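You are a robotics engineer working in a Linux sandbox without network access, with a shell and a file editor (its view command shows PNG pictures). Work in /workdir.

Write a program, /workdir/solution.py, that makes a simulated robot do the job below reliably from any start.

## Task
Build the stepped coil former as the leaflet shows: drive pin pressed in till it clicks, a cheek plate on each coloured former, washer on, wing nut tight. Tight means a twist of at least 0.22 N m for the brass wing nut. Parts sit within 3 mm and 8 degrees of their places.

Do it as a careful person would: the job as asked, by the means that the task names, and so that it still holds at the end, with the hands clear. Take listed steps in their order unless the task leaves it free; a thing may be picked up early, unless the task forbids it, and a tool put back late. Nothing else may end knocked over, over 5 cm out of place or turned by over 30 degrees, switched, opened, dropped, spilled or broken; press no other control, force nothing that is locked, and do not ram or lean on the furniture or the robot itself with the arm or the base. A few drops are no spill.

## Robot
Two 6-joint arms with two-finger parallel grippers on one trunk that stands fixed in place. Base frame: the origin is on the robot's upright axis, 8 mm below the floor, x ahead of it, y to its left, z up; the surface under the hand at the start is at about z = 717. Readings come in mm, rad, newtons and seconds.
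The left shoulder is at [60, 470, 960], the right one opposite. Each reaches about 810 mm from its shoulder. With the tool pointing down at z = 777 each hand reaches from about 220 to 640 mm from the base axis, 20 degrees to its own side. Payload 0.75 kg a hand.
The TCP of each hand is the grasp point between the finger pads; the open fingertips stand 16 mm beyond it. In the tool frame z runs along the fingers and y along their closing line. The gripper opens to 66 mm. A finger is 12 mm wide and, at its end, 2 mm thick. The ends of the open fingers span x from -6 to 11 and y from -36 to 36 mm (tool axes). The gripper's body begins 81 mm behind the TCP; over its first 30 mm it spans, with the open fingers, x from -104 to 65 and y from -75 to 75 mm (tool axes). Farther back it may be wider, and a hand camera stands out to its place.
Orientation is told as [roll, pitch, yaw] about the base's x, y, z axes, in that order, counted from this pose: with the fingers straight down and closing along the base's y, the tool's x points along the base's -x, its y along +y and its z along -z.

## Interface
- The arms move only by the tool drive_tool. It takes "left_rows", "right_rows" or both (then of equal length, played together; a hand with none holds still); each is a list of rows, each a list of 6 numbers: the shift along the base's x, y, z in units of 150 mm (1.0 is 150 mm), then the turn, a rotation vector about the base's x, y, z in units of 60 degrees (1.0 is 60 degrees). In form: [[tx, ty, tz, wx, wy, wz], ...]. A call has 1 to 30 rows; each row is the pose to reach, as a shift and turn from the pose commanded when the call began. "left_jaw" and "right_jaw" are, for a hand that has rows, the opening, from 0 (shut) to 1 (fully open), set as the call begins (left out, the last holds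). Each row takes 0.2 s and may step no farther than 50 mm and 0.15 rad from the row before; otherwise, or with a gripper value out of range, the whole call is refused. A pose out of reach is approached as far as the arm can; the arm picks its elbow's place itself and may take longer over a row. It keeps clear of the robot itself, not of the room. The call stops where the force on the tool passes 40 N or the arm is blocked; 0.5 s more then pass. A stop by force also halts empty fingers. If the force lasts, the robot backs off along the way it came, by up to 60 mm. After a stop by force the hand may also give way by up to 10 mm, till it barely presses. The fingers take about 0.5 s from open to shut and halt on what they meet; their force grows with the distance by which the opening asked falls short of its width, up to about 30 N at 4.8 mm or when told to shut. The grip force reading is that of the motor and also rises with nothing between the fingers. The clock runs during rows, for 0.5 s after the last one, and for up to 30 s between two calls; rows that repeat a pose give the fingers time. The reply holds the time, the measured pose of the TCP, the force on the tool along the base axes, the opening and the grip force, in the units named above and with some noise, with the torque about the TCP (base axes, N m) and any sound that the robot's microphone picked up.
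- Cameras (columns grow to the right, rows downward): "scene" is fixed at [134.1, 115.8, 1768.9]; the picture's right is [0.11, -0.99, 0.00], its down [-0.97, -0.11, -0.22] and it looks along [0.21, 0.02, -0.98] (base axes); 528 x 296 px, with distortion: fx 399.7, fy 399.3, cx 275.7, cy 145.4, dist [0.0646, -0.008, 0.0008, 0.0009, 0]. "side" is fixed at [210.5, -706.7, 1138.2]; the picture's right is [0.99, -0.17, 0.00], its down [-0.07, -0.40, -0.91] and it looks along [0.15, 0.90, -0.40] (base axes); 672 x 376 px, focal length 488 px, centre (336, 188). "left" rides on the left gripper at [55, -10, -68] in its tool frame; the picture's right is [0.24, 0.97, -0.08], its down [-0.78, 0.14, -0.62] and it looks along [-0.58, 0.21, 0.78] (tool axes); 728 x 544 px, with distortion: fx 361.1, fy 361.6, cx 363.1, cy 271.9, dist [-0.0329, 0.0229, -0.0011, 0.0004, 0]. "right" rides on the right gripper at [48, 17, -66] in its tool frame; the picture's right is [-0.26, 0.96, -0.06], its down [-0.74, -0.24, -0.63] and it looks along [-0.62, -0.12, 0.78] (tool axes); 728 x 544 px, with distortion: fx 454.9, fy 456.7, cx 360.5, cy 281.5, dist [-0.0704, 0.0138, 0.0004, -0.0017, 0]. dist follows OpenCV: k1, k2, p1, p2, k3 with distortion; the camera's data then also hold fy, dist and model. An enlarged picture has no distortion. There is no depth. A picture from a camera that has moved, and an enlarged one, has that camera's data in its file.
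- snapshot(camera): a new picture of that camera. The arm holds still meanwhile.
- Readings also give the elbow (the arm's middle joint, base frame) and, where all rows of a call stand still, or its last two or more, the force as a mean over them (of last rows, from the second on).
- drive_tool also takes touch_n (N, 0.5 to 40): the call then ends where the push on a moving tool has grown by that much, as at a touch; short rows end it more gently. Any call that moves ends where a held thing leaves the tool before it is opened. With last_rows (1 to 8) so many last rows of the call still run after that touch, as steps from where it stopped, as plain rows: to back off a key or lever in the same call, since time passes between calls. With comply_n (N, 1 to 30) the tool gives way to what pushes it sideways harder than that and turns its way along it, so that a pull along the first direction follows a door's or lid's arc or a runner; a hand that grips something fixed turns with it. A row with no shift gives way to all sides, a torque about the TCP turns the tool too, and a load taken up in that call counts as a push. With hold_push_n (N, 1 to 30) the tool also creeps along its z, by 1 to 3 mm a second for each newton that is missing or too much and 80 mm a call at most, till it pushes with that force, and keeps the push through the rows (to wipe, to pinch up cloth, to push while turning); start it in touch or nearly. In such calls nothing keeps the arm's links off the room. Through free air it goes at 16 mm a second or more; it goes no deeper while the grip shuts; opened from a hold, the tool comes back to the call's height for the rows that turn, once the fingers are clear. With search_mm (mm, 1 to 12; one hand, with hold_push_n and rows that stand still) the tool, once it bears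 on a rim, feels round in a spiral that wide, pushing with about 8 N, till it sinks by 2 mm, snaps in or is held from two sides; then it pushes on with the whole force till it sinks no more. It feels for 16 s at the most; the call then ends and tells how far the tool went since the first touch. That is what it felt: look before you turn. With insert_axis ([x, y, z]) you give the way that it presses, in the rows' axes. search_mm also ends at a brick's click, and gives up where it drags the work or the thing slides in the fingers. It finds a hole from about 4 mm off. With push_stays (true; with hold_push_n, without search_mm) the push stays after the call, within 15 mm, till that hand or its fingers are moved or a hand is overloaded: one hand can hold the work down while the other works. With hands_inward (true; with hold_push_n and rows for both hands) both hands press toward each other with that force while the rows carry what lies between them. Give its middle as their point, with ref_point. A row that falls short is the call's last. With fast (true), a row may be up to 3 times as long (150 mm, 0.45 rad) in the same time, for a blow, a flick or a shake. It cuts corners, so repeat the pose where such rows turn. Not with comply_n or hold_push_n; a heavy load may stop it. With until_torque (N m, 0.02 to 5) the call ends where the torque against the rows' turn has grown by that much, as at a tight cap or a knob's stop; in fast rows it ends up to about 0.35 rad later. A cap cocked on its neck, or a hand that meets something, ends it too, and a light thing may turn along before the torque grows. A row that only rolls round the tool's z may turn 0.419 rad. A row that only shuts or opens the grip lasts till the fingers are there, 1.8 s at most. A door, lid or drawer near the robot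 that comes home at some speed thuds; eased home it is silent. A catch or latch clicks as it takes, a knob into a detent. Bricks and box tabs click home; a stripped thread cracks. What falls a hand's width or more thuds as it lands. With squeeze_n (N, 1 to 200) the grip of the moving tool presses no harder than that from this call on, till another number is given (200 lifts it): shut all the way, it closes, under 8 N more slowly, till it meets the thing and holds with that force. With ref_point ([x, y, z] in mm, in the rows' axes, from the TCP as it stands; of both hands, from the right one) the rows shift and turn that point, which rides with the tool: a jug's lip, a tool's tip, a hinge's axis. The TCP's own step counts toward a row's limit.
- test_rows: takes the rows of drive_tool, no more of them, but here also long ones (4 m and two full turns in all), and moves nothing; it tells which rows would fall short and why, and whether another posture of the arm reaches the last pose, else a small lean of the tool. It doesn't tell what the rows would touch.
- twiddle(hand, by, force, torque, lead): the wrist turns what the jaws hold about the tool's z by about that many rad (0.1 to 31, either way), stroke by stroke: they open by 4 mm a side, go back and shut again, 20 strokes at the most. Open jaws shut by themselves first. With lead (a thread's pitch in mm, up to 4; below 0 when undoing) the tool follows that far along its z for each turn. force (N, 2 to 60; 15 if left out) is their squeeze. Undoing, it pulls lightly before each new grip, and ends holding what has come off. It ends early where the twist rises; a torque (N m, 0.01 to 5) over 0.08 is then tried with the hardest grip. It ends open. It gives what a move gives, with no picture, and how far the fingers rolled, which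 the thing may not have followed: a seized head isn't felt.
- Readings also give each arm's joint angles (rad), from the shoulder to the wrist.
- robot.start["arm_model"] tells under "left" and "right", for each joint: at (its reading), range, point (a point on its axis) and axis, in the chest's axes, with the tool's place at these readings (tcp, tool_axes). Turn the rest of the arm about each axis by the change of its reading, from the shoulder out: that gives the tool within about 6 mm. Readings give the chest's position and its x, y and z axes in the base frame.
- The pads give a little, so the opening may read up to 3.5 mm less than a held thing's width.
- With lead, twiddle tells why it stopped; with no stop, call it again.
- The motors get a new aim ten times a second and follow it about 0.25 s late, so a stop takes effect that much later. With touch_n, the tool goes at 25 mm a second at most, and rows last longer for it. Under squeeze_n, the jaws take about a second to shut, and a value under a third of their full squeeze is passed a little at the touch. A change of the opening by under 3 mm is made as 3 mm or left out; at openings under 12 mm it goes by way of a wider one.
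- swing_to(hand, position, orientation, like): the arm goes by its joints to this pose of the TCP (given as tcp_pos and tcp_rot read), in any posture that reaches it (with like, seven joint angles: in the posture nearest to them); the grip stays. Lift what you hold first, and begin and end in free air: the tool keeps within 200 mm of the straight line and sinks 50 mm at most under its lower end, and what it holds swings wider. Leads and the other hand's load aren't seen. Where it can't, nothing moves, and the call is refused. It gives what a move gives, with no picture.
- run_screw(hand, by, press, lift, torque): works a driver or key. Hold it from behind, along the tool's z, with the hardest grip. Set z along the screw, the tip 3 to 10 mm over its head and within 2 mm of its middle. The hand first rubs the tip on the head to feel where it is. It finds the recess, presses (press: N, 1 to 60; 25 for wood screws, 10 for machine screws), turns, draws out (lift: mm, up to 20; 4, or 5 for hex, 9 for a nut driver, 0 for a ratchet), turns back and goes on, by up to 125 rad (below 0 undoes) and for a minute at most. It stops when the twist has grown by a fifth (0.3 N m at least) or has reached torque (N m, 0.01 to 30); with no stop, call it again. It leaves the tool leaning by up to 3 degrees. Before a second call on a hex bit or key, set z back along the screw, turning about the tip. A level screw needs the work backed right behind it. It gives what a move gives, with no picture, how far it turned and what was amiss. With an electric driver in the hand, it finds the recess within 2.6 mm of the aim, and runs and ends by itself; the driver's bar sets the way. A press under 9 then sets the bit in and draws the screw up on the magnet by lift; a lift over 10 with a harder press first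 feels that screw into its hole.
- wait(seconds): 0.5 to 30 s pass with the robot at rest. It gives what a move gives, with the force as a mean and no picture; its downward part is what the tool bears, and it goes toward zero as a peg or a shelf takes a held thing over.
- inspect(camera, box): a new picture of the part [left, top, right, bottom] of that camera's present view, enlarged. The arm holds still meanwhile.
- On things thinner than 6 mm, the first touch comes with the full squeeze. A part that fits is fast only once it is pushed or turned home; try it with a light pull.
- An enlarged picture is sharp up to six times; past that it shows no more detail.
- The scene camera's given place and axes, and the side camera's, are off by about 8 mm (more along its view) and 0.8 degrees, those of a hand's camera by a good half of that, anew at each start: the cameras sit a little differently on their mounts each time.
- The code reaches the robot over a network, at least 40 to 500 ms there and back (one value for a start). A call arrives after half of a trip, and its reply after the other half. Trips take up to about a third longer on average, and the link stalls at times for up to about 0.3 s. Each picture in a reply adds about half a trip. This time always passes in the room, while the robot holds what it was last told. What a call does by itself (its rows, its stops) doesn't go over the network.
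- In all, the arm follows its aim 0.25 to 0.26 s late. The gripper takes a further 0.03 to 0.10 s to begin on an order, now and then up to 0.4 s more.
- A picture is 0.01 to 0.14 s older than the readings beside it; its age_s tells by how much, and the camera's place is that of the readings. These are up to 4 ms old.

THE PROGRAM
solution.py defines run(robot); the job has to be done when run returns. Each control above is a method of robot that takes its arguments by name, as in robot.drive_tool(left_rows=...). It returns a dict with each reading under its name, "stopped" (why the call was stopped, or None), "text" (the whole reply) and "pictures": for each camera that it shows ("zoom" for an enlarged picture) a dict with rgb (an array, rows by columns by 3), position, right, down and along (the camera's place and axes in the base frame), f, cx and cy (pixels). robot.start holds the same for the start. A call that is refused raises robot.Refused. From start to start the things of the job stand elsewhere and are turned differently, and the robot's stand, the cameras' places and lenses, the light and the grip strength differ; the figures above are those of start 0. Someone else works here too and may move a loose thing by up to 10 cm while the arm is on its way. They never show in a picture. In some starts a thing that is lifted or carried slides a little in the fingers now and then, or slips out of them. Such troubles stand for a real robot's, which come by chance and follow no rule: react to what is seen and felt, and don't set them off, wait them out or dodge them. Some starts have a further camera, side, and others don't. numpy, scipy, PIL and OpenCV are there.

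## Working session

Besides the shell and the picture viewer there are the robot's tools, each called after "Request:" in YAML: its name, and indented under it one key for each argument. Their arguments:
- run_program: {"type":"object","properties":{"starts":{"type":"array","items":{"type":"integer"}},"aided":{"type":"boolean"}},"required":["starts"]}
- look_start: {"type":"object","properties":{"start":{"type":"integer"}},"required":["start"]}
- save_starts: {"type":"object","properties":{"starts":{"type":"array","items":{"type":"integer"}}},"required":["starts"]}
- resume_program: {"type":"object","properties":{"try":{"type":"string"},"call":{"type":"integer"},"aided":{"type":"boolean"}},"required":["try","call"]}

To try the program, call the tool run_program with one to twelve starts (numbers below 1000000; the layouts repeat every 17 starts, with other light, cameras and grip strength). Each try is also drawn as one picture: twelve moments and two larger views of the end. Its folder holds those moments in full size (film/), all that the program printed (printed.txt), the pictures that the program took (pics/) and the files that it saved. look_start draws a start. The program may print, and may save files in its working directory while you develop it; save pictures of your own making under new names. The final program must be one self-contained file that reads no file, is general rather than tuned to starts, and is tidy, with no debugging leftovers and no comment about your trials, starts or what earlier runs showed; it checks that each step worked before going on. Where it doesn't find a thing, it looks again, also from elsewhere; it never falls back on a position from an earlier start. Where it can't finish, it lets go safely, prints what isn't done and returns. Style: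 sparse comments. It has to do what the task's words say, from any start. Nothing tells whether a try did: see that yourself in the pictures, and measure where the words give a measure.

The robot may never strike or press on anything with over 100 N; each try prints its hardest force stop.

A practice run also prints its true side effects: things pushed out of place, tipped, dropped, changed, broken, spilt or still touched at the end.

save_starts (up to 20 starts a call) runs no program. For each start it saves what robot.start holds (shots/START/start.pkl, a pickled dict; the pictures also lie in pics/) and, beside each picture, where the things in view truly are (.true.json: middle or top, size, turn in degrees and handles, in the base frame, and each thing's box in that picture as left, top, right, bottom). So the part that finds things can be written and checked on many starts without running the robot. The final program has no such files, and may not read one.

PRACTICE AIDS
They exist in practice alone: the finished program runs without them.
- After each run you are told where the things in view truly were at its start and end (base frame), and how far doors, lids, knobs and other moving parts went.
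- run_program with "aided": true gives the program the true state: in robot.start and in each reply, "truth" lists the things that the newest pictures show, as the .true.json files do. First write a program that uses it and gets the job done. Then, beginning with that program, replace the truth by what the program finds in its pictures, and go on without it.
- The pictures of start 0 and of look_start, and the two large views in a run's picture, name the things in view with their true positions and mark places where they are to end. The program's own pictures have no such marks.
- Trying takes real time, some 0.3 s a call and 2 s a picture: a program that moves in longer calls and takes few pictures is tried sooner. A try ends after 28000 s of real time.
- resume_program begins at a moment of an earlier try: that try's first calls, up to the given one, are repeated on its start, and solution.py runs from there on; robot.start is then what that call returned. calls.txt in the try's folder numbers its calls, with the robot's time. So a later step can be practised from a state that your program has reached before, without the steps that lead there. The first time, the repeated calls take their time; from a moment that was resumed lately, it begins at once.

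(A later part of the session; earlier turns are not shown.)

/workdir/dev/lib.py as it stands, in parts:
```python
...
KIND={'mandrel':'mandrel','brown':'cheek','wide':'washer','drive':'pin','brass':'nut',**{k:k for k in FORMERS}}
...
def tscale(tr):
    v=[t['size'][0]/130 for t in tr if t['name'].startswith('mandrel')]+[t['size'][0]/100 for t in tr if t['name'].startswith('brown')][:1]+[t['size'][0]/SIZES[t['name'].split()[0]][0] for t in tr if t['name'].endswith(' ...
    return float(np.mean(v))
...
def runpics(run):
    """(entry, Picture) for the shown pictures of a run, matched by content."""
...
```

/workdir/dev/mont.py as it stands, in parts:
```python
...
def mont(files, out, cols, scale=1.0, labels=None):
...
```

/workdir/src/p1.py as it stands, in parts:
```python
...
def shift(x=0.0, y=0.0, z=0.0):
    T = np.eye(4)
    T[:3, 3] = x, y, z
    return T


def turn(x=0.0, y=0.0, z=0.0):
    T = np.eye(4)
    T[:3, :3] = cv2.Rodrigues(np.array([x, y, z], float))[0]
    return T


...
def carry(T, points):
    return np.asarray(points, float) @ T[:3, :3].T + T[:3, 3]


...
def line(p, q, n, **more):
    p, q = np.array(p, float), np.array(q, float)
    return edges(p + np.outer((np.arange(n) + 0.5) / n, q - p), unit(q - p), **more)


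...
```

```bash
cd /workdir; cat src/p5.py; cat dev/head.py dev/build.py
```

```text
# ---------------------------------------------------------------- handling

Plan = namedtuple('Plan', 'cost arm spin grip opening')
# Nominal width between the fingers, depth of the fingertips under the top, depth of the contact.
GRIPS = {**{kind: (SIZES[kind][1], 9.5, 5) for kind in FORMERS}, 'cheek': (56, 9, 2), 'washer': (30, 8, 1.5),
         'nut': (20, 11, 10), 'pin': (6, 22, 11)}


def hand_clearance(T, width, opening, obstacles):
    """Distance of obstacles from the hand at T while its fingers close from opening to width."""
    x, y, z = carry(inv(T), obstacles).T
    y, height = np.abs(y), TIP - z
    finger = [-6 - 0.2 * height - x, x - 11 - 0.15 * height, width / 2 - y, y - opening / 2 - 2 - 0.44 * height, -height]
    camera = [25 - x, x - 75, y - 40, 65 - height]
    rails = [-45 - x, x - 45, y - 75, 97 - height]
    bracket = [-104 - x, x - 65, y - 35, 97 - height]
    return min(np.max(part, 0).min() for part in (finger, camera, rails, bracket))


class Handler(Bench):
    """Picks things up and carries them."""

    @property
    def mandrel(self):
        return self.every('mandrel')[0]

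    def obstacles(self, but):
        points = []
        for thing in self.things:
            if thing is not but:
                own = self.shape(thing.kind).lines[:, :3]
                if thing.kind in ('pin', 'mandrel'):
                    tall = own[own[:, 2] > (-60 if thing.kind == 'pin' else 20)]
                    own = np.vstack([own] + [tall + [x, y, 6] for x, y in product((-9, 9), repeat=2)])
                points.append(carry(thing.pose, own))
        return np.vstack(points)

    def grip(self, kind, tilt=0.0, slide=0.0):
        """The hand's pose in the frame of a thing that it holds across its y."""
        _, depth, contact = np.array(GRIPS[kind]) * self.scale
        beyond = (depth - contact - 6 * abs(np.sin(tilt))) / np.cos(tilt)
        return shift(slide, 0, -contact) @ turn(y=tilt) @ DOWNWARD @ shift(-PAD_X, 0, beyond - TIP)

    def spins(self, kind):
        count = 16 if kind in ('pin', 'washer') else 2
        return [turn(z=2 * PI * k / count) for k in range(count)]

    def seat(self, kind):
        """Where the next thing belongs, in the mandrel's frame."""
        if kind == 'pin':
            return shift(PIN_X * self.scale, 0, PIN_TOP * self.scale)
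        return shift(z=self.scale * sum(SIZES[k][3] for k in self.stack[1:] + (kind,)))

    def strain(self, arm, T, rise):
        return max(arm.strain(T), arm.strain(shift(z=max(rise, 0)) @ T))

    def best_spin(self, arm, kind, grip):
        """The turn of a held thing on the mandrel that suits the arm best, with its strain."""
        seat = self.mandrel.pose @ self.seat(kind)
        rise = 50 if kind == 'pin' else (POST_TOP + SIZES[kind][3]) * self.scale + 15 - self.seat(kind)[2, 3]
        choices = []
        for spin in self.spins('washer' if kind == 'nut' else kind):
            T = seat @ spin @ grip
            cost = self.strain(arm, T, rise)
            if kind == 'pin':
                post = carry(self.mandrel.pose, rod(0, 0, POST_TOP * self.scale, n=40)[:, :3])
                cost += max(9 - hand_clearance(T, 6, 12, post), 0) + (spin[0, 0] > 0)
            choices.append((cost, spin))
        return min(choices, key=lambda choice: choice[0])

    def plans(self, thing, onward):
        """Ways to take a thing, the best first; onward(arm, grip) prices what is to follow."""
        kind, obstacles, plans = thing.kind, self.obstacles(thing), []
        width = GRIPS[kind][0] * self.scale
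        tilts = [0, 0.25, -0.25, 0.5, -0.5] + [0.75, -0.75] * (kind == 'pin')
        for arm, tilt, slide in product(self.arms, tilts, (0, 10, -10) if kind in FORMERS else (0,)):
            grip = self.grip(kind, tilt, slide)
            price = 4 * abs(tilt) + abs(slide) / 12 + onward(arm, grip)
            for spin in self.spins(kind) if price < np.inf else ():
                T = thing.pose @ spin @ grip
                cost = price + self.strain(arm, T, max(self.cruise(arm) - T[2, 3], 60))
                for spare in (14, 10, 7) if cost < np.inf else ():
                    opening = min(width + spare, OPEN)
                    crowding = max(2 - hand_clearance(T, width, opening, obstacles), 0)
                    plans.append(Plan(cost + crowding / 2 + 5 / spare, arm, spin, grip, opening))
        return sorted(plans, key=lambda plan: plan.cost)

    def choose(self, thing, plans):
        refused = []
        for plan in plans:
            T = thing.pose @ plan.spin @ plan.grip
            if not any(arm is plan.arm and np.allclose(T, other) for arm, other in refused):
                self.make_way(plan.arm, T)
                if plan.arm.clear_of_robot(plan.arm.joints(T)):
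                    note('plan', thing.kind, plan.cost, plan.arm.side, 'tilt', lean(plan.grip), plan.opening, len(refused))  #DEV
                    return plan
                refused.append((plan.arm, T))
        return None

    def refresh(self, thing, pics, slack=None):
        """Updates a thing's pose from pictures; False where they don't show it there."""
        slack = slack or (3, 3, 1.5, *[0.002 if lean(thing.pose) < 0.03 else 0.03] * 2, 0.1)
        f = fit(pics, self.shape(thing.kind), thing.pose, slack, 2.5)
        note('refresh', thing.kind, f.quality, f.shown, gap6(f.pose, thing.pose) * [1, 1, 1, 57, 57, 57])  #DEV
        show(f'{thing.kind} {f.quality:.2f}', pics[-1], [(self.shape(thing.kind), f.pose)])  #DEV
        if f.quality > 0.5:
            thing.pose = f.pose
        return f.quality > 0.5

    def take(self, thing, plan):
        arm = plan.arm
        thing.pose = thing.pose @ plan.spin

        def above(height):
            return shift(z=height) @ thing.pose @ plan.grip

        self.go(arm, above(70), opening=OPEN)
        pics = [self.look(arm)]
        self.refresh(thing, pics)
        arm.move(above(34 if thing.kind == 'pin' else 26), 20)
        pics.append(self.look(arm))
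        self.refresh(thing, pics)
        arm.jaws(plan.opening)
        arm.settle(above(27 if thing.kind == 'pin' else 15), 1.0, 3)
        arm.move(above(0), 6)
        note('at grip', gap6(arm.pose(), above(0)))  #DEV
        arm.jaws(0, squeeze_n=8 if thing.kind == 'nut' else 200)
        arm.load, arm.held = thing, inv(arm.pose()) @ thing.pose
        arm.held[1, 3] = 0
        note('width', arm.width, GRIPS[thing.kind][0] * self.scale)  #DEV
        arm.move(shift(z=35) @ arm.pose(), 12)
        return self.check_load(arm)

    def check_load(self, arm):
        pic, thing = self.look(arm), arm.load
        hand = arm.pose(pic.q)
        slack = (1.5, 0.5, 0.5, 0.02, 0.05, 0.01) if thing.kind == 'pin' else (3, 1, 3, 0.02, 0.1, 0.05)
        slides = product((0, 4, -4, 9, -9), (0, 4, -4), np.radians([0, 8, -8, 17, -17, 28, -28]))
        f = None
        for x, z, tilt in sorted(slides, key=lambda slide: norm(np.array(slide) / [4, 4, 0.17])):
            guess = hand @ shift(PAD_X + x, 0, TIP - 4 + z) @ turn(y=tilt) @ shift(-PAD_X, 0, 4 - TIP) @ arm.held
            g = fit([pic], self.shape(thing.kind), guess, slack, 2.5)
            if f is None or g.quality > f.quality + 0.02:
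                f = g
            if f.quality > 0.9:
                break
        note('held', thing.kind, f.quality, f.shown, log6(inv(hand @ arm.held) @ f.pose) * [1, 1, 1, 57, 57, 57], 'w', arm.width)  #DEV
        show(f'held {f.quality:.2f}', pic, [(self.shape(thing.kind), f.pose)])  #DEV
        arm.held = inv(hand) @ f.pose
        return pic

    def outlook(self, arm, hover, pic):
        """A pose beside hover from which the camera sees the mandrel past the load."""
        model, choices = self.shape('mandrel'), []
        aim = self.scale * np.array([[0, 0, POST_TOP]] + [[PIN_X, 0, 0]] * (not self.stack))
        key = Shape(model.lines[norm(model.lines[:, None, :3] - aim[-1:], axis=2).min(1) < 6], model.solids)
        for distance, angle in product((0.1, 20, 35, 50, 65, 80), np.arange(12) * PI / 6):
            T = shift(distance * np.cos(angle), distance * np.sin(angle)) @ hover
            C = inv(T @ arm.mount) @ self.mandrel.pose
            seen = visible(pic, model, C)[1] + 0.5 * visible(pic, key, C)[1]
            choices.append((distance / 150 - seen + self.strain(arm, T, 20) / 10, T))
        return min(choices, key=lambda choice: choice[0])[1]


import pickle, os, sys, time, traceback
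np.set_printoptions(precision=2, suppress=True, linewidth=220)
LOG = []; NCALL = [0]; NOTES = open('notes.txt', 'w'); CLOCK = [0]
def note(*a):
    print(NCALL[0], *[round(float(x), 3) if isinstance(x, (float, np.floating)) else x for x in a], file=NOTES, flush=True)
def log(tag, **k):
    if 'reply' in k: k['reply'] = {a: b for a, b in k['reply'].items() if a not in ('pictures', 'truth')}
    LOG.append(dict(tag=tag, call=NCALL[0], **k))
def show(tag, pic, items):
    im = pic.rgb[..., ::-1].astype(np.uint8).copy()
    for M, T in items:
        C = inv(pic.cam) @ T; L, _ = visible(pic, M, C)
        if len(L):
            for u in project(pic, L, C)[1]: cv2.circle(im, tuple(int(v) for v in np.round(u * 16)), 18, (255, 0, 255), -1, cv2.LINE_AA, 4)
    LOG.append(dict(tag='show', name=tag, call=NCALL[0], jpg=cv2.imencode('.jpg', im, [1, 80])[1], cam=pic.cam, clear=cv2.imencode('.png', pic.clear)[1], poses=[T for _, T in items]))
class Spy:
    def __init__(self, robot): self._r = robot; self.start = robot.start; self.Refused = robot.Refused
    def __getattr__(self, name):
        f = getattr(self._r, name)
        def call(**k):
            NCALL[0] += 1; r = f(**k); CLOCK[0] = r.get('clock', CLOCK[0])
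            if r.get('stopped'): note('STOPPED', r['stopped'])
            for key in r:
                if 'sound' in key or 'hear' in key: note('SOUND', r[key])
            return r
        return call
def checkpoint(job, tag):
    def flat(a): return {k: v for k, v in a.__dict__.items() if k not in ('robot', 'load', 'arms', 'things', 'mandrel', 'sample')}
    idx = lambda t: job.things.index(t) if t in job.things else None
    st = dict(job=flat(job), arms=[flat(a) for a in job.arms], things=[t.__dict__ for t in job.things], loads=[idx(a.load) for a in job.arms], call=NCALL[0], clock=CLOCK[0], tag=tag)
    LOG.append(dict(tag='state', st=pickle.dumps(st), call=NCALL[0])); note('CHECKPOINT', tag, 't', CLOCK[0], 'cpu', time.process_time())
def restore(robot, cls):
    run_, call = open('/workdir/resume.txt').read().split()
    st = pickle.loads([e for e in pickle.load(open(f'/workdir/runs/{run_}/log.pkl', 'rb')) if e['tag'] == 'state' and e['call'] == int(call)][-1]['st'])
    job = cls.__new__(cls); job.__dict__.update(st['job']); job.robot = robot; NCALL[0] = st['call']
    job.things = [Thing.__new__(Thing) for _ in st['things']]; job.arms = [Arm.__new__(Arm) for _ in st['arms']]
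    for t, d in zip(job.things, st['things']): t.__dict__.update(d)
    for a, d, k in zip(job.arms, st['arms'], st['loads']): a.moves_here = 0; a.__dict__.update(d); a.robot = robot; a.load = None if k is None else job.things[k]; q = a.q; a.read(robot.start); a.lead = a.lead + q - a.q
    return job
def run(robot):
    robot = Spy(robot)
    try:
        main(restore(robot, Job) if robot.start.get('clock', 1) > 0 else Job(robot))
    except Exception:
        note(traceback.format_exc()); print(traceback.format_exc()[-600:])
    finally:
        note('END t', CLOCK[0], 'cpu', time.process_time()); pickle.dump(LOG, open('log.pkl', 'wb'))
import sys,glob,re
src=''.join(open(f).read() for f in sorted(glob.glob('/workdir/src/p[1-9].py')))
if sys.argv[1]=='final':
    src=''.join(l for l in src.splitlines(True) if '#DEV' not in l)
else:
    src+=open('/workdir/dev/head.py').read()+open(f'/workdir/dev/{sys.argv[1]}.py').read()
    if len(sys.argv)>2: open('/workdir/resume.txt','w').write(' '.join(sys.argv[2:]))
open('/workdir/solution.py','w').write(src); compile(src,'s','exec'); print(len(src.splitlines()),'lines')
```

```bash
cd /workdir; for f in e6 e7 e8 e9 e10 e11 sh lib; do echo "### $f"; cat dev/$f.py; done; ls runs; ls shots | head -30
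```

```text
### e6
Job=Handler
def main(j):
    arm=j.arms[1]; K=np.array([220,220,220,60,60,60])*1000.
    arm.jaws(0)
    for (x,y),tx,ty,yaw in [((440,-330),0,0,0),((440,-330),0.5,0,0),((440,-330),-0.5,0,0),((440,-330),0,0.45,0),((440,-330),0,-0.5,0),((480,-150),0,0,0.5),((480,-150),0,-0.6,0.5)]:
        T=shift(x,y,j.table)@turn(z=yaw)@turn(tx,ty)@DOWNWARD@shift(z=-TIP)
        j.go(arm,shift(z=30)@T); arm.move(shift(z=-3)@T,3,pressing=True); q0=arm.q; T0=arm.pose(); J=arm.forward(q0)[1]; note('contact',gap6(T0,T),arm.force)
        F0=0
        for F in (6,12,18,24,30):
            r=arm.drive([q0-J[2]*f/K for f in np.linspace(F0,F,5)[1:]],pressing=True); F0=F; LOG[-1]['press']=(x,tx,ty)
            note(F,gap6(arm.pose(),T0)*[1,1,1,57,57,57],arm.force)
        arm.move(shift(z=30)@T,8)
### e7
Job=Handler
def extra(r): return [l for l in r['text'].splitlines() if not l.startswith(('left_','right_','chest','clock','right joints','left joints'))]
def main(j):
    thing=j.every('pin')[0]; kind=thing.kind; s=j.scale; arm=j.arms[1]
    spin=j.best_spin(arm,kind,inv(arm.held))[1]; note('spin',heading(spin))
    def hand(h,x=0,y=0): return shift(x,y)@j.mandrel.pose@shift(PIN_X*s,0,94*s+h)@spin@inv(arm.held)
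    def where(): return carry(inv(j.mandrel.pose)@arm.pose()@arm.held,[0,0,-94*s])-[PIN_X*s,0,0]
    for z in (3,5,7,9):
        r=arm.press(hand(where()[2]),z); note('DOWN',z,where(),arm.force,extra(r))
    d=where()[2]
    arm.press(hand(d),0); arm.jaws(20); arm.move(hand(d+32),6); arm.jaws(66); arm.load=None
    M=j.shape('pin'); M=Shape(M.lines+np.r_[0,0,89*s,[0]*7],M.solids+[0,0,0,0,89*s,89*s])
    def pin(pics):
        T=j.mandrel.pose@shift(PIN_X*s,0,d+5*s)
        fs=[fit(pics,M,T@turn(a,b),(0.3,0.3,0.5,0.05,0.05,0.001),2.5) for a,b in product((0,0.06,-0.06),repeat=2)]; f=max(fs,key=lambda f:f.quality)
        top=carry(f.pose,[0,0,89*s]); note('pin',f.quality,f.shown,carry(inv(j.mandrel.pose),top),np.array([g.quality for g in fs])); show('pin',pics[-1],[(M,f.pose)]); return top
    pics=[j.look(arm)]; top=pin(pics)
    arm.jaws(0); top=pin([j.look(arm)]); checkpoint(j,'released')
    def over(p,h): 
        T=j.mandrel.pose@spin@DOWNWARD; T[:3,3]=p+h*UP; return T@shift(-PAD_X,0,-TIP)
    note('strain',arm.strain(over(top,10)))
    arm.move(over(top,8),10); arm.settle(over(top,2),0.6,5)
    def tip(): return carry(inv(j.mandrel.pose)@arm.pose(),[PAD_X,0,TIP])
    r=arm.press(over(top,0),3); note('touch',tip(),arm.force); pin([j.look(arm)])
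    for F in (4,6,10,14,18,22,26,30,34):
        r=arm.press(over(carry(j.mandrel.pose,[PIN_X*s,0,tip()[2]]),0),F); note(F,tip(),arm.force,extra(r))
        if F==10: pin([j.look(arm)])
        if tip()[2]<72 or extra(r): note([k for k in r]); break
    arm.press(arm.pose(),0); note(tip()); d=tip()[2]-94*s; arm.move(shift(z=20)@arm.pose(),8); pin([j.look(arm)]); j.stack=('pin',); checkpoint(j,'pinned')
### e8
Job=Handler
def pinfit(j,pics):
    s=j.scale; M=j.shape('pin'); M=Shape(M.lines+np.r_[0,0,87*s,[0]*7],M.solids+[0,0,0,0,87*s,87*s]); T=j.mandrel.pose@shift(PIN_X*s,0,-7*s)
    fs=[fit(pics,M,T@turn(a,b),(0.3,0.3,1,0.05,0.05,0.001),2.5) for a,b in product((0,0.04,-0.04),repeat=2)]; f=max(fs,key=lambda f:f.quality)
    d=carry(inv(j.mandrel.pose)@f.pose,[0,0,87*s])-[20*s,0,80*s]; note('pin',f.quality,f.shown,d); show('pin',pics[-1],[(M,f.pose)]); return d
def put(j,thing):
    kind=thing.kind; s=j.scale
    plan=j.choose(thing,j.plans(thing,lambda a,g:j.best_spin(a,kind,g)[0])); arm=plan.arm
    pic=j.cover_load(j.take(thing,plan)); spin=j.best_spin(arm,kind,inv(arm.held))[1]
    def hand(h): return j.mandrel.pose@shift(z=(POST_TOP+SIZES[kind][3])*s+h)@spin@inv(arm.held)
    def where(): return at(inv(j.mandrel.pose)@arm.pose()@arm.held)-[0,0,(POST_TOP+SIZES[kind][3])*s]
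    T=j.outlook(arm,hand(15),pic); j.go(arm,T); j.refresh(j.mandrel,[j.cover_load(j.check_load(arm))])
    for k in range(6):
        arm.move(hand(6),10); j.check_load(arm); arm.settle(hand(2.5),0.7,4,at(arm.held))
        arm.move(hand(-9),2,pressing=True); note('TRY',where(),arm.force)
        if where()[2]<-4: break
    end=j.seat(kind)[2,3]-(POST_TOP+SIZES[kind][3])*s; note('end',end)
    z=-9
    while z>end:
        z=max(z-14,end); arm.move(hand(z),3,pressing=True); note('DOWN',z,where(),arm.force)
        for k in range(4):
            h=where()[2]
            if h<z+5: break
            P=hand(h)@arm.held
            arm.press(hand(h),4,[P@shift(1.2*np.cos(t*.9),1.2*np.sin(t*.9))@turn(z=(0.05+0.02*k)*np.sin(t*PI/10))@inv(arm.held) for t in range(20)]+[hand(h)]); note('STIR',where(),arm.force)
            if where()[2]<h-1.5: z=where()[2]
        else: checkpoint(j,'jam'); raise Trouble('jam')
    arm.press(hand(where()[2]),4); note('pressed',where(),arm.force); arm.press(hand(where()[2]),0)
    arm.jaws(arm.width+16); arm.move(hand(25),12); j.stack+=(kind,); j.things.remove(thing); arm.load=None; pics=[j.look(arm)]; j.refresh(j.mandrel,pics); checkpoint(j,kind)
def main(j):
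    for kind in ([k for f in FORMERS for k in (f,'cheek')]+['washer'])[len(j.stack)-1:]: put(j,j.every(kind)[0])
### e9
Job=Handler
def pinfit(j,pics):
    s=j.scale; M=j.shape('pin'); M=Shape(M.lines+np.r_[0,0,87*s,[0]*7],M.solids+[0,0,0,0,87*s,87*s]); T=j.mandrel.pose@shift(PIN_X*s,0,-7*s)
    fs=[fit(pics,M,T@turn(a,b),(0.3,0.3,0.1,0.05,0.05,0.001),2.5) for a,b in product((0,0.04,-0.04),repeat=2)]; f=max(fs,key=lambda f:f.quality)
    d=carry(inv(j.mandrel.pose)@f.pose,[0,0,87*s])-[20*s,0,80*s]
    note('pin',f.quality,f.shown,d,'foot',at(inv(T)@f.pose)); show('pin',pics[-1],[(M,f.pose)]); return d
def main(j):
    arm=j.arms[1]; s=j.scale
    def H(x,y,z): return j.mandrel.pose@shift(PIN_X*s+x,y,80*s+z)@turn(z=PI)@DOWNWARD@shift(-PAD_X,0,-TIP)
    arm.jaws(20); d=pinfit(j,[j.look(arm)])
    for goal in ((0,0),(-2,0),(0,2),(0,0)):
        arm.settle(H(d[0],d[1],4)); arm.move(H(d[0],d[1],-9),3); arm.jaws(0); pinfit(j,[j.look(arm)])
        for k in range(2): arm.move(H(*goal,-9),2,pressing=True); note('goal',goal,at(inv(j.mandrel.pose)@arm.pose())-at(inv(j.mandrel.pose)@H(0,0,-9)),arm.force)
        pinfit(j,[j.look(arm)]); arm.jaws(20); pinfit(j,[j.look(arm)]); arm.move(H(0,0,12),5); j.robot.wait(seconds=5); d=pinfit(j,[j.look(arm)])
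### e10
Job=Handler
def main(j):
    arm=j.arms[1]; s=j.scale; kind='white'; spin=np.eye(4)
    def hand(h,x=0,y=0,a=0): return j.mandrel.pose@shift(x,y,(POST_TOP+SIZES[kind][3])*s+h)@turn(z=a)@spin@inv(arm.held)
    def where(): return log6(inv(j.mandrel.pose@shift(z=(POST_TOP+SIZES[kind][3])*s))@arm.pose()@arm.held@inv(spin))*[1,1,1,57,57,57]
    j.check_load(arm); note(where())
    for x,y,a in [(0,0,0),(0,0,0),(0,0,.02),(0,0,-.02),(0,0,.035),(0,0,-.035),(0,0,.05),(0,0,-.05),(0,0,.07),(0,0,-.07),(2,0,0),(-2,0,0),(0,2,0),(0,-2,0)]:
        arm.move(hand(-13),3,pressing=True); arm.move(hand(-12,x,y,a),2,pressing=True); w=where()
        arm.move(hand(-24,x,y,a),2,pressing=True); note('TRY',x,y,a*57,w,where(),arm.force)
        for b in (0,-a/2,0.03,-0.03):
            if where()[2]<-18.5: break
            arm.press(hand(where()[2],0,0,b),4); note('   wiggle',b*57,where(),arm.force)
        arm.move(hand(-25),2,pressing=True)
### e11
Job=Handler
def extra(r): return [l for l in r['text'].splitlines() if not l.startswith(('left_','right_','chest','clock','right joints','left joints'))]
def main(j):
    thing=j.every('nut')[0]; kind='nut'; s=j.scale; j.seat=lambda k: shift(z=95*s)
    plan=j.choose(thing,j.plans(thing,lambda a,g:j.best_spin(a,kind,g)[0]+(np.inf if lean(g)>0.01 else 0))); arm=plan.arm
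    pic=j.cover_load(j.take(thing,plan))
    def hand(h,a): return j.mandrel.pose@shift(z=(POST_TOP+12)*s+h)@turn(z=a)@inv(arm.held)
    def where(): T=inv(j.mandrel.pose)@arm.pose()@arm.held; return np.r_[at(T)-[0,0,(POST_TOP+12)*s],lean(T)*57,heading(T)]
    A=np.arange(0,2*PI,0.05); Q=np.array([(arm.joints(hand(0,a)) if arm.joints(hand(0,a)) is not None else np.full(6,9))[5] for a in A])
    sg=np.sign(np.median(np.diff(Q))); a0=A[np.argmin(abs(Q-sg*2.6))]
    T=j.outlook(arm,hand(15,a0),pic); j.go(arm,T); j.refresh(j.mandrel,[j.cover_load(j.check_load(arm))])
    arm.move(hand(6,a0),10,pressing=True); j.check_load(arm); arm.settle(hand(2.5,a0),0.5,6,at(arm.held))
    arm.move(hand(-4,a0),2,pressing=True); note('TRY',where(),arm.force)
    def see(guess):
        thing.pose=j.mandrel.pose@shift(z=at(inv(j.mandrel.pose)@guess)[2])@turn(z=heading(inv(j.mandrel.pose)@guess)); pic=j.look(arm)
        fs=[fit([pic],j.shape('nut'),thing.pose@shift(z=z)@turn(z=t),(0.3,0.3,1.5,0.02,0.02,0.2),2) for z in (0,2) for t in (0,.15,-.15,.3,-.3)]; f=max(fs,key=lambda f:f.quality); thing.pose=f.pose; show('nut',pic,[(j.shape('nut'),f.pose)])
        T=inv(j.mandrel.pose)@thing.pose; note('NUT',f.quality,at(T)-[0,0,(POST_TOP+12)*s],lean(T)*57,heading(T),arm.width); return T
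    see(arm.pose()@arm.held)
    r=arm.press(hand(where()[2],a0),2); note('press',where(),arm.force,extra(r)); see(arm.pose()@arm.held)
    a=a0
    r=arm.press(hand(where()[2],a),0); note(where())
    arm.jaws(66); arm.load=None
    T=see(thing.pose); arm.held=inv(shift(z=6)@j.grip('nut'))
    for k in range(5):
        h=T[2,3]-(POST_TOP+12)*s; b=a0-(a0-heading(T))%PI
        if abs(a-b)>0.1: arm.drive([arm.joints(hand(h,t),None) for t in np.linspace(a,b,int(abs(a-b)/0.12)+2)]); note('back',where())
        arm.settle(hand(h,b),0.6,4); arm.jaws(28)
        a=b
        for m in range(4):
            path=[arm.joints(hand(h,a-t)) for t in np.arange(1,11)*0.1]
            if any(q is None for q in path): break
            r=arm.drive(path,pressing=True,until_torque=0.15); a-=1; note('push',where(),arm.force,r[arm.side+'_ft_torque'],extra(r))
        arm.jaws(66); T=see(j.mandrel.pose@shift(0,0,T[2,3]-0.5)@turn(z=a+1.05))
### sh
import sys,pickle,cv2,re
from mont import mont
L=[e for e in pickle.load(open(f'/workdir/runs/{sys.argv[1]}/log.pkl','rb')) if e['tag']=='show']
a,b=map(int,sys.argv[2].split('-')); pat=sys.argv[3] if len(sys.argv)>3 else ''
L=[e for e in L if a<=e['call']<=b and re.search(pat,e['name'])]; print(len(L)); L=L[:20]
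cols=1 if len(L)<2 else 2 if len(L)<5 else 3 if len(L)<10 else 4 if len(L)<13 else 5
mont([cv2.imdecode(e['jpg'],1) for e in L],'/workdir/v/m1.png',cols,min(1,1400/728/cols),[f"{e['call']} {e['name']}" for e in L])
### lib
import sys,pickle,glob,time,os
for f in sorted(glob.glob('/workdir/src/p[1-9].py')): exec(compile(open(f).read(),f,'exec'))
from mont import mont
np.set_printoptions(precision=2,suppress=True,linewidth=200)
def draw(pic,items,im=None):
    im=pic.rgb[...,::-1].astype(np.uint8).copy() if im is None else im
    e=cv2.morphologyEx(pic.clear,cv2.MORPH_GRADIENT,np.ones((2,2)))>0; im[e]=(255,255,0)
    for M,T in items:
        C=inv(pic.cam)@T; L,_=visible(pic,M,C)
        if len(L):
          for u in project(pic,L,C)[1]: cv2.circle(im,tuple(int(v) for v in np.round(u*16)),20,(255,0,255),-1,cv2.LINE_AA,4)
    return im
KIND={'mandrel':'mandrel','brown':'cheek','wide':'washer','drive':'pin','brass':'nut',**{k:k for k in FORMERS}}
def truth(tr,s=0.96):
    out=[]
    for t in tr:
        k=KIND.get(t['name'].split()[0])
        if k:
            z=t['foot_top_z'][0]+SIZES[k][3]*s if k in('mandrel','nut') else t['centre'][2]+SIZES[k][3]*s/2
            out.append((k,shift(*t['centre'][:2],z)@turn(z=np.radians(t['yaw'])),t.get('tilt')))
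    return out
def tscale(tr):
    v=[t['size'][0]/130 for t in tr if t['name'].startswith('mandrel')]+[t['size'][0]/100 for t in tr if t['name'].startswith('brown')][:1]+[t['size'][0]/SIZES[t['name'].split()[0]][0] for t in tr if t['name'].endswith('former')]
    return float(np.mean(v))
def note(*a): print(*a)
def log(*a,**k): pass
def show(*a): pass
import json
def runpics(run):
    """(entry, Picture) for the shown pictures of a run, matched by content."""
    E=[e for e in pickle.load(open(f'/workdir/runs/{run}/log.pkl','rb')) if e['tag']=='show']
    fs=sorted(glob.glob(f'/workdir/runs/{run}/pics/*zoom.png')); th=np.array([cv2.resize(cv2.imread(f),(48,36),interpolation=cv2.INTER_AREA) for f in fs],float); out=[]
    for e in E:
        t=cv2.resize(cv2.imdecode(e['jpg'],1),(48,36),interpolation=cv2.INTER_AREA); f=fs[np.argmin(np.median(np.abs(th-t),(1,2,3))+0.1*np.abs(th-t).mean((1,2,3)))]
        d=json.load(open(f[:-3]+'json')); d['rgb']=cv2.imread(f)[...,::-1]; p=Picture(d); p.cam=e['cam']; p.file=f
        if 'clear' in e: p.clear=cv2.imdecode(e['clear'],0)
        out.append((e,p))
    return out
002_start0
003_start0
004_start0
004_start5
005_start0
006_start0
007_start1
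007_start13
007_start14
007_start2
007_start6
007_start8
008_start0
008_start5
008_start6
009_start6
010_start6
011_start6
012_start6
013_start6
014_start6
015_start6
016_start6
017_start6
018_start6
019_start6
020_start6
021_start6
022_start6
023_start6
024_start6
025_start6
026_start6
027_start6
028_start6
029_start6
0
1
10
11
12
13
14
15
16
17
18
19
2
3
4
5
6
7
8
9
```

View /workdir/start0/pics/000_scene.png

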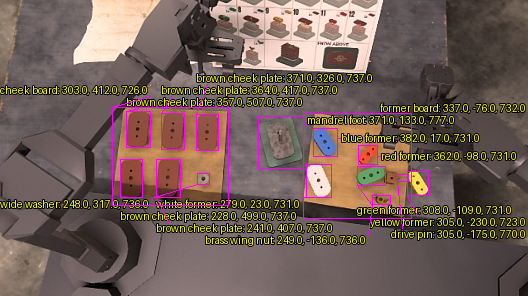

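```bash
cd /workdir; cat dev/mont.py; cat > /tmp/a.py <<'E'
import sys,cv2,glob
sys.path.insert(0,'/workdir/dev')
from mont import mont
ims=[]
for k in range(20):
    f=glob.glob(f'/workdir/shots/{k}/pics/*scene.png')[0]
    ims.append(cv2.imread(f)[:110,150:430])
mont(ims,'/workdir/v/m1.png',4,1.3,[str(k) for k in range(20)])
E
python3 /tmp/a.py; ls shots/1/pics; python3 -c "
import json;d=json.load(open('/workdir/shots/1/pics/000_scene.true.json'));print(json.dumps(d)[:2500])"
```

```text
import sys, cv2, numpy as np
def mont(files, out, cols, scale=1.0, labels=None):
    ims=[cv2.imread(f) if isinstance(f,str) else f for f in files]
    ims=[cv2.resize(i,None,fx=scale,fy=scale,interpolation=cv2.INTER_AREA if scale<1 else cv2.INTER_CUBIC) for i in ims]
    h=max(i.shape[0] for i in ims); w=max(i.shape[1] for i in ims)
    rows=(len(ims)+cols-1)//cols
    M=np.zeros((rows*h,cols*w,3),np.uint8)
    for k,i in enumerate(ims):
        r,c=divmod(k,cols); M[r*h:r*h+i.shape[0],c*w:c*w+i.shape[1]]=i
        lab=labels[k] if labels else (files[k] if isinstance(files[k],str) else str(k))
        cv2.putText(M,lab[-32:],(c*w+3,r*h+14),0,0.45,(0,255,255),1)
    cv2.imwrite(out,M)
if __name__=='__main__':
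    mont(sys.argv[4:],sys.argv[1],int(sys.argv[2]),float(sys.argv[3]))
000_left.json
000_left.png
000_left.true.json
000_right.json
000_right.png
000_right.true.json
000_scene.json
000_scene.png
000_scene.true.json
000_side.json
000_side.png
000_side.true.json
{"time_s": 0.0, "things": [{"name": "mandrel foot", "centre": [371.0, 20.0, 772.0], "size": [121.0, 93.0, 116.0], "yaw": 25.0, "tilt": 0, "foot_top_z": [714.0, 830.0], "box": [209, 119, 244, 158]}, {"name": "white former", "centre": [260.0, -163.0, 727.0], "size": [82.0, 43.0, 11.0], "yaw": 10.0, "tilt": 0, "foot_top_z": [721.0, 732.0], "box": [270, 168, 285, 196]}, {"name": "brown cheek plate", "centre": [364.0, 360.0, 732.0], "size": [93.0, 52.0, 4.0], "yaw": 3.0, "tilt": 0, "foot_top_z": [730.0, 733.0], "box": [105, 116, 126, 133]}, {"name": "blue former", "centre": [268.0, -267.0, 727.0], "size": [75.0, 38.0, 11.0], "yaw": 78.0, "tilt": 0, "foot_top_z": [721.0, 732.0], "box": [300, 176, 326, 195]}, {"name": "brown cheek plate", "centre": [368.0, 274.0, 732.0], "size": [93.0, 52.0, 4.0], "yaw": 3.0, "tilt": 0, "foot_top_z": [730.0, 733.0], "box": [133, 113, 154, 136]}, {"name": "green former", "centre": [347.0, -181.0, 727.0], "size": [69.0, 33.0, 11.0], "yaw": 23.0, "tilt": 0, "foot_top_z": [721.0, 732.0], "box": [281, 144, 296, 166]}, {"name": "brown cheek plate", "centre": [372.0, 188.0, 732.0], "size": [93.0, 52.0, 4.0], "yaw": 3.0, "tilt": 0, "foot_top_z": [730.0, 733.0], "box": [161, 115, 182, 140]}, {"name": "yellow former", "centre": [352.0, -341.0, 727.0], "size": [62.0, 29.0, 11.0], "yaw": 130.0, "tilt": 0, "foot_top_z": [721.0, 732.0], "box": [331, 155, 351, 171]}, {"name": "brown cheek plate", "centre": [240.0, 356.0, 732.0], "size": [93.0, 52.0, 4.0], "yaw": 10.0, "tilt": 0, "foot_top_z": [730.0, 733.0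], "box": [94, 141, 115, 171]}, {"name": "red former", "centre": [386.0, -259.0, 727.0], "size": [56.0, 24.0, 11.0], "yaw": 63.0, "tilt": 0, "foot_top_z": [721.0, 732.0], "box": [307, 140, 324, 155]}, {"name": "brown cheek plate", "centre": [242.0, 264.0, 732.0], "size": [93.0, 52.0, 4.0], "yaw": 167.0, "tilt": 0, "foot_top_z": [730.0, 733.0], "box": [121, 145, 149, 176]}, {"name": "wide washer", "centre": [245.0, 182.0, 731.0], "size": [28.0, 28.0, 3.0], "yaw": 111.0, "tilt": 0, "foot_top_z": [730.0, 733.0], "box": [158, 160, 168, 170]}, {"name": "drive pin", "centre": [247.0, -316.0, 765.0], "size": [6.0, 6.0, 87.0], "yaw": 88.0, "tilt": 0, "foot_top_z": [721.0, 808.0], "box": [328, 189, 336, 197]}, {"name": "brass wing nut", "centre": [196.0, -320.0, 731.0], "size": [46.0, 19.0, 20.0], "yaw": -179.0, "tilt": 0, "foot_top_z": [721.0, 742.0], "box": [324, 204, 331, 213]}, {"name": "former board", "centre": [300.0, -247.0, 728.0], "size": [250
```

View /workdir/v/m1.png

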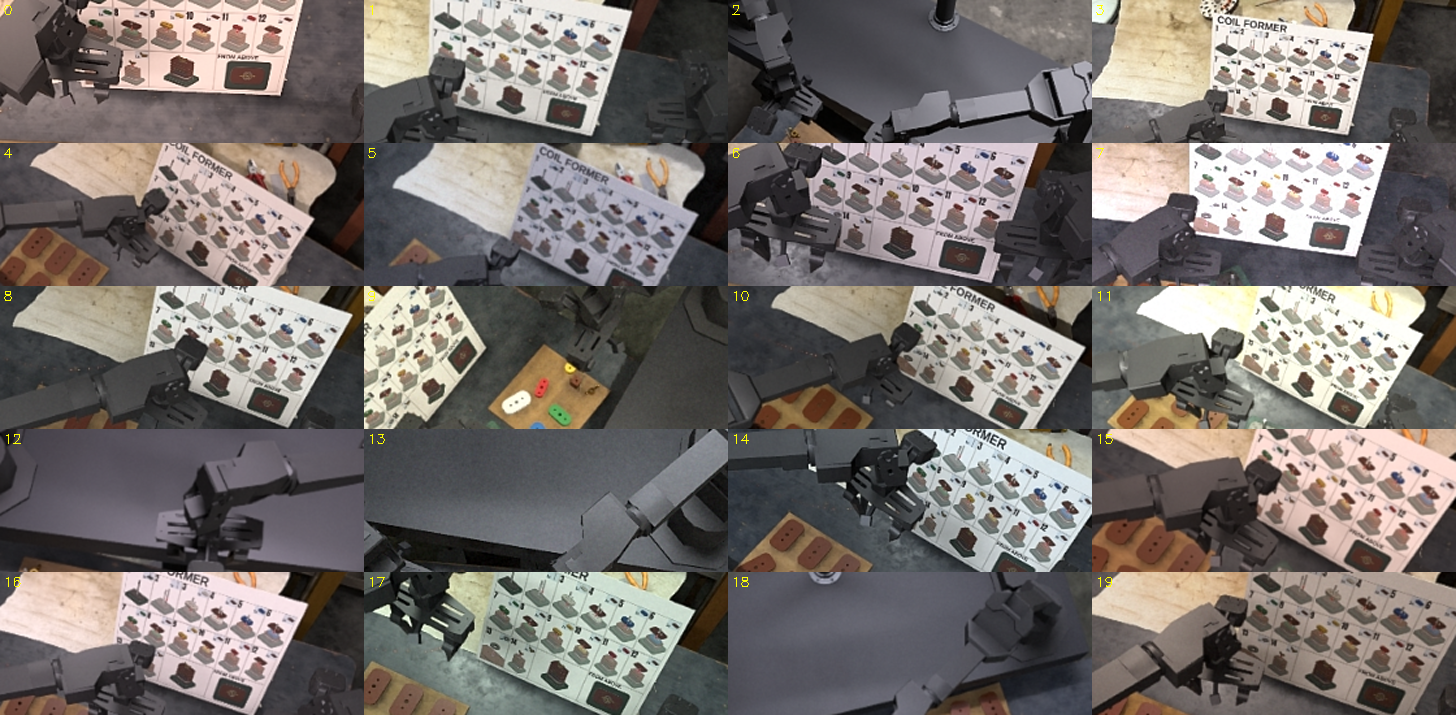

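```bash
cd /workdir/dev; cat > w1.py <<'E'
from lib import *
ims=[]
for k in range(20):
    th={}
    for f in glob.glob(f'/workdir/shots/{k}/pics/*.true.json'):
        for t in json.load(open(f))['things']: th[(t['name'],tuple(t.get('centre',t.get('top',[0]))))]=t
    im=np.full((260,400,3),255,np.uint8); S=0.33
    P=lambda p:(int(200-(p[1]-70)*S),int(255-(p[0]-50)*S))
    for sy in (1,-1):
        for r,c in((560,(0,160,0)),(670,(200,200,200))): cv2.circle(im,P((60,470*sy)),int(r*S),c,1,cv2.LINE_AA)
    cv2.line(im,P((220,700)),P((220,-700)),(200,200,255))
    for t in th.values():
        if 'size' not in t or 'centre' not in t: continue
        n=t['name']; T=shift(*t['centre'])@turn(z=np.radians(t.get('yaw',0))); a,b=np.array(t['size'][:2])/2
        pts=np.array([P(p) for p in carry(T,[(a,b,0),(-a,b,0),(-a,-b,0),(a,-b,0)])])
        c={'white':(120,120,120),'blue':(255,0,0),'green':(0,160,0),'yellow':(0,200,220),'red':(0,0,255),'mandrel':(0,0,0),'brass':(0,120,200),'drive':(255,0,255)}.get(n.split()[0],(90,120,160))
        cv2.polylines(im,[pts],True,c,2 if n.split()[0] in('mandrel','drive') else 1,cv2.LINE_AA)
        if k in(0,1) and n.split()[0] not in KIND: print(k,n,t['centre'],t['size'],t.get('yaw'))
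        if n.startswith('mandrel'): print(k,t['centre'],t['yaw'])
    ims.append(im)
mont(ims,'/workdir/v/m1.png',4,1,[str(k) for k in range(20)])
E
python3 w1.py; grep -h -i mandrel ../runs/007_start2/*.txt ../runs/008_start5/*.txt ../runs/004_start5/*.txt | cut -c1-300 | head
```

```text
0 [371.0, 133.0, 777.0] 21.0
0 former board [337.0, -76.0, 732.0] [258.0, 238.0, 29.0] -92.0
0 cheek board [303.0, 412.0, 726.0] [278.0, 249.0, 17.0] -86.0
1 [371.0, 20.0, 772.0] 25.0
1 former board [300.0, -247.0, 728.0] [250.0, 232.0, 28.0] -92.0
2 [431.0, 135.0, 766.0] -161.0
3 [456.0, 36.0, 760.0] 29.0
4 [371.0, 167.0, 769.0] -147.0
5 [514.0, 4.0, 765.0] -131.0
6 [357.0, 19.0, 771.0] -92.0
7 [488.0, 38.0, 772.0] 30.0
8 [358.0, 235.0, 772.0] -12.0
9 [435.0, 139.0, 764.0] 73.0
10 [343.0, 194.0, 761.0] 127.0
11 [448.0, 113.0, 778.0] -85.0
12 [393.0, -32.0, 768.0] 160.0
13 [371.0, 163.0, 775.0] 122.0
14 [340.0, 129.0, 762.0] 4.0
15 [471.0, 150.0, 775.0] -22.0
16 [384.0, 43.0, 766.0] -73.0
17 [371.0, 133.0, 777.0] 21.0
18 [371.0, 20.0, 772.0] 25.0
19 [431.0, 135.0, 766.0] -161.0
44 table 699.912 [('mandrel', [515.0, -0.0, 731.0]), ('green', [339.0, -241.0, 722.0]), ('white', [367.0, -152.0, 722.0]), ('yellow', [453.0, -338.0, 722.0]), ('red', [466.0, -245.0, 722.0]), ('blue', [495.0, -158.0, 722.0]), ('cheek', [442.0, 194.0, 722.0]), ('cheek', [456.0, 277.0, 722.0]), ('chee
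```

View /workdir/v/m1.png

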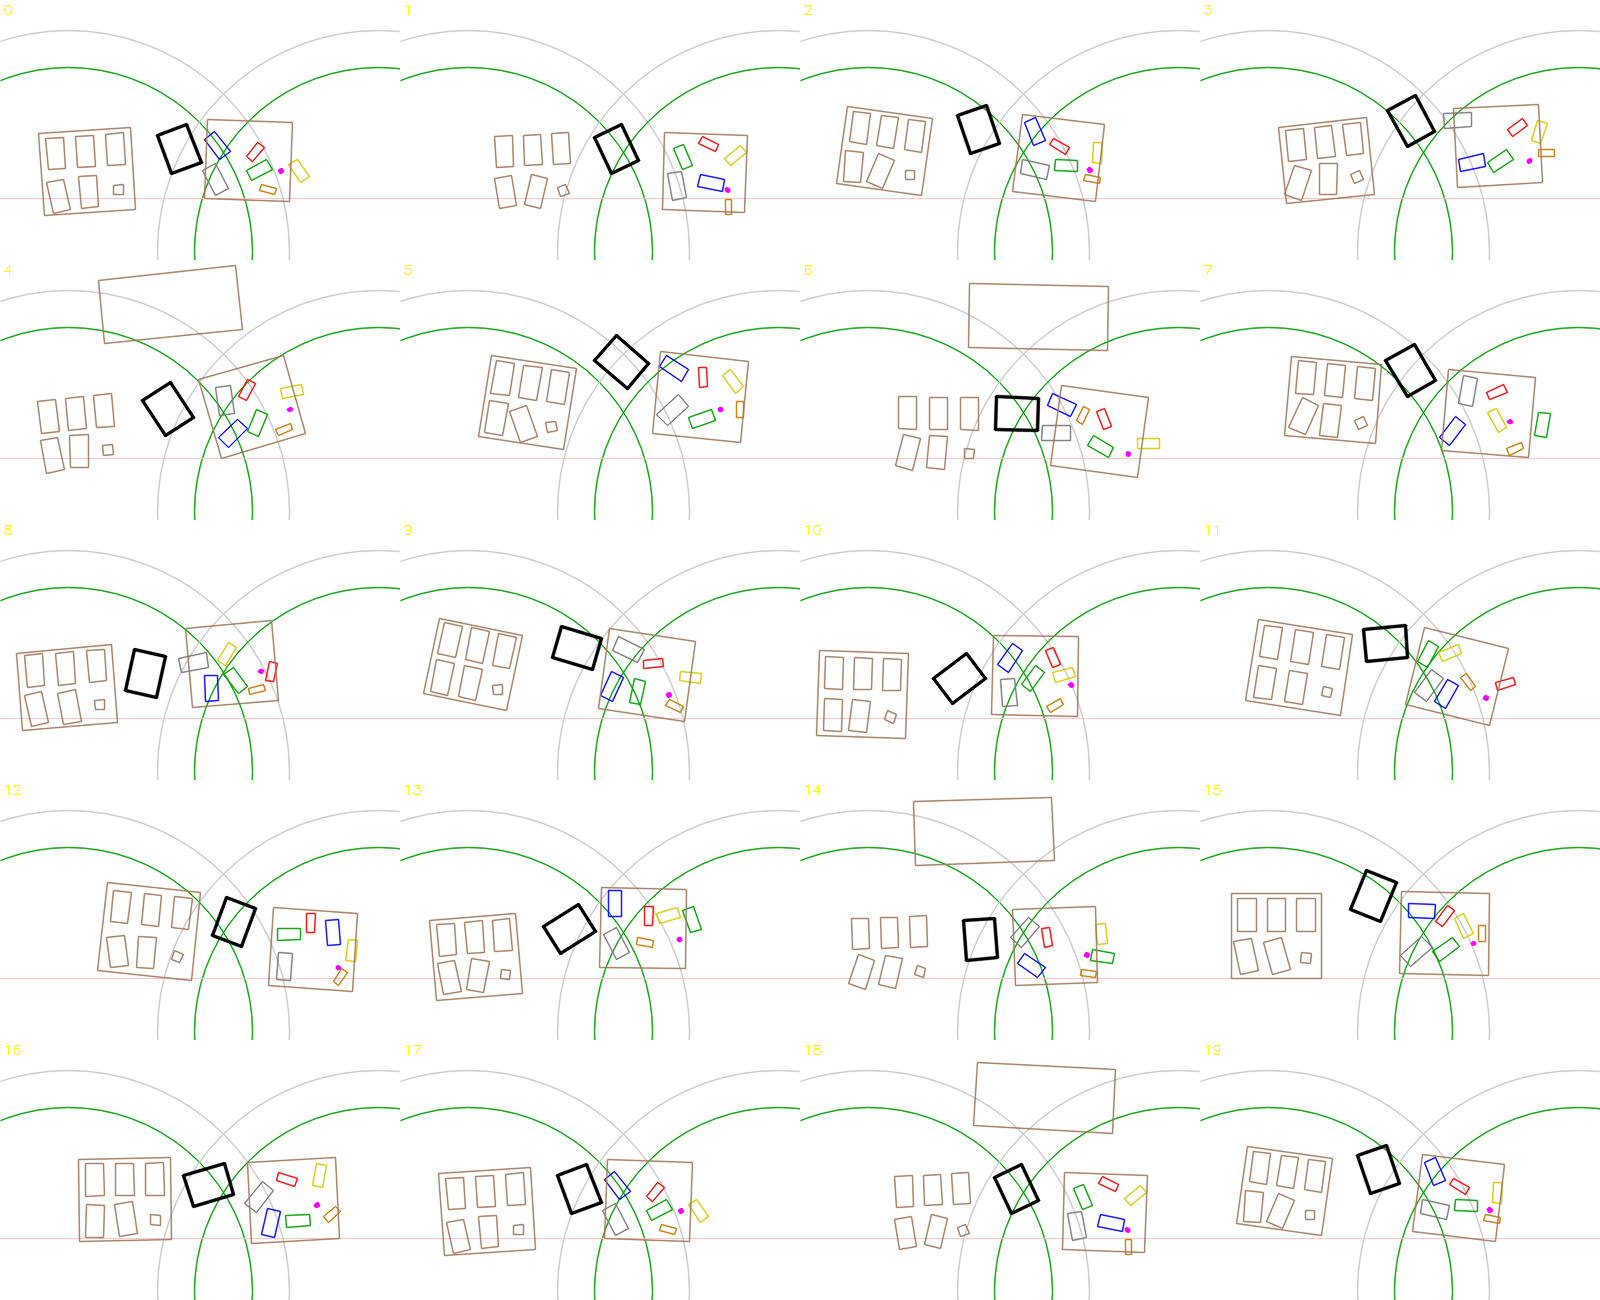

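```bash
cd /workdir/dev; python3 - <<'E'
import glob,json
seen=set()
for f in sorted(glob.glob('/workdir/runs/00[23]*/pics/*.json')):
    d=json.load(open(f)); k=(round(d['f']),round(d['cx']))
    if k not in seen and len(seen)<9: seen.add(k); print(f[-30:],{a:d[a] for a in d if a in('f','cx','cy','along','position')})
E
cat > w2.py <<'E'
from lib import *
ims=[]
for k in range(17):
    th=[t for f in glob.glob(f'/workdir/shots/{k}/pics/*.true.json') for t in json.load(open(f))['things']]
    s=tscale(th); print(k,round(s,3),{t['name']:(np.array(t['size'])/s).round(1).tolist() for t in th if 'board' in t['name']})
for run in ('008_start0','008_start5'):
    P=[(e,p) for e,p in runpics(run) if e['name']=='survey']
    ims+=[P[i][1].rgb[...,::-1].astype(np.uint8) for i in (0,1,10,12)]
mont(ims,'/workdir/v/m1.png',4,0.5)
E
python3 w2.py
```

```text
/002_start0/pics/000_left.json {'position': [370.3, 269.9, 1105.5], 'along': [0.5683, 0.2138, -0.7945], 'f': 361.1, 'cx': 363.1, 'cy': 271.9}
002_start0/pics/000_right.json {'position': [282.6, -102.4, 1064.8], 'along': [0.6083, -0.1286, -0.7833], 'f': 454.9, 'cx': 360.5, 'cy': 281.5}
002_start0/pics/000_scene.json {'position': [134.1, 115.8, 1768.9], 'along': [0.2141, 0.0238, -0.9765], 'f': 399.7, 'cx': 275.7, 'cy': 145.4}
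/002_start0/pics/000_side.json {'position': [210.5, -706.7, 1138.2], 'along': [0.1526, 0.9016, -0.4047], 'f': 488.0, 'cx': 336.0, 'cy': 188.0}
/002_start0/pics/001_zoom.json {'position': [210.5, -706.7, 1138.2], 'along': [0.1526, 0.9016, -0.4047], 'f': 834.1, 'cx': 97.7, 'cy': 252.9}
/002_start0/pics/002_zoom.json {'position': [210.5, -706.7, 1138.2], 'along': [0.1526, 0.9016, -0.4047], 'f': 1835.1, 'cx': -299.4, 'cy': 443.7}
/002_start0/pics/003_zoom.json {'position': [210.5, -706.7, 1138.2], 'along': [0.1526, 0.9016, -0.4047], 'f': 1835.1, 'cx': -562.6, 'cy': 406.1}
/002_start0/pics/004_zoom.json {'position': [210.5, -706.7, 1138.2], 'along': [0.1526, 0.9016, -0.4047], 'f': 1529.2, 'cx': -162.2, 'cy': 181.7}
/002_start0/pics/005_zoom.json {'position': [210.5, -706.7, 1138.2], 'along': [0.1526, 0.9016, -0.4047], 'f': 2039.0, 'cx': 277.5, 'cy': 200.5}
0 0.954 {'former board': [270.5, 249.5, 30.4], 'cheek board': [291.5, 261.1, 17.8]}
1 0.93 {'former board': [268.8, 249.5, 30.1]}
2 0.93 {'former board': [269.9, 250.6, 30.1], 'cheek board': [279.6, 255.9, 18.3]}
3 0.952 {'former board': [270.1, 250.1, 30.5], 'cheek board': [280.6, 245.9, 15.8]}
4 0.986 {'former board': [269.7, 250.5, 30.4]}
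5 0.987 {'former board': [271.4, 251.2, 30.4], 'cheek board': [263.3, 250.2, 17.2]}
6 0.979 {'former board': [270.8, 250.4, 29.6]}
7 0.984 {'former board': [269.3, 250.0, 29.5], 'cheek board': [279.5, 242.9, 17.3]}
8 0.968 {'former board': [269.6, 250.0, 30.0], 'cheek board': [298.5, 244.8, 15.5]}
9 0.979 {'former board': [269.8, 250.4, 29.6], 'cheek board': [262.6, 238.1, 16.4]}
10 0.96 {'former board': [269.8, 250.0, 30.2], 'cheek board': [279.1, 268.7, 17.7]}
11 0.97 {'former board': [270.1, 249.5, 29.9], 'cheek board': [300.0, 256.7, 15.5]}
12 0.944 {'former board': [270.2, 250.0, 29.7], 'cheek board': [302.0, 282.9, 17.0]}
13 0.964 {'former board': [269.6, 249.9, 30.1], 'cheek board': [270.7, 252.0, 16.6]}
14 0.925 {'former board': [270.3, 249.8, 30.3]}
15 0.999 {'former board': [269.3, 249.3, 30.0], 'cheek board': [274.3, 257.3, 17.0]}
16 0.986 {'former board': [269.9, 249.6, 30.4], 'cheek board': [283.0, 251.6, 16.2]}
```

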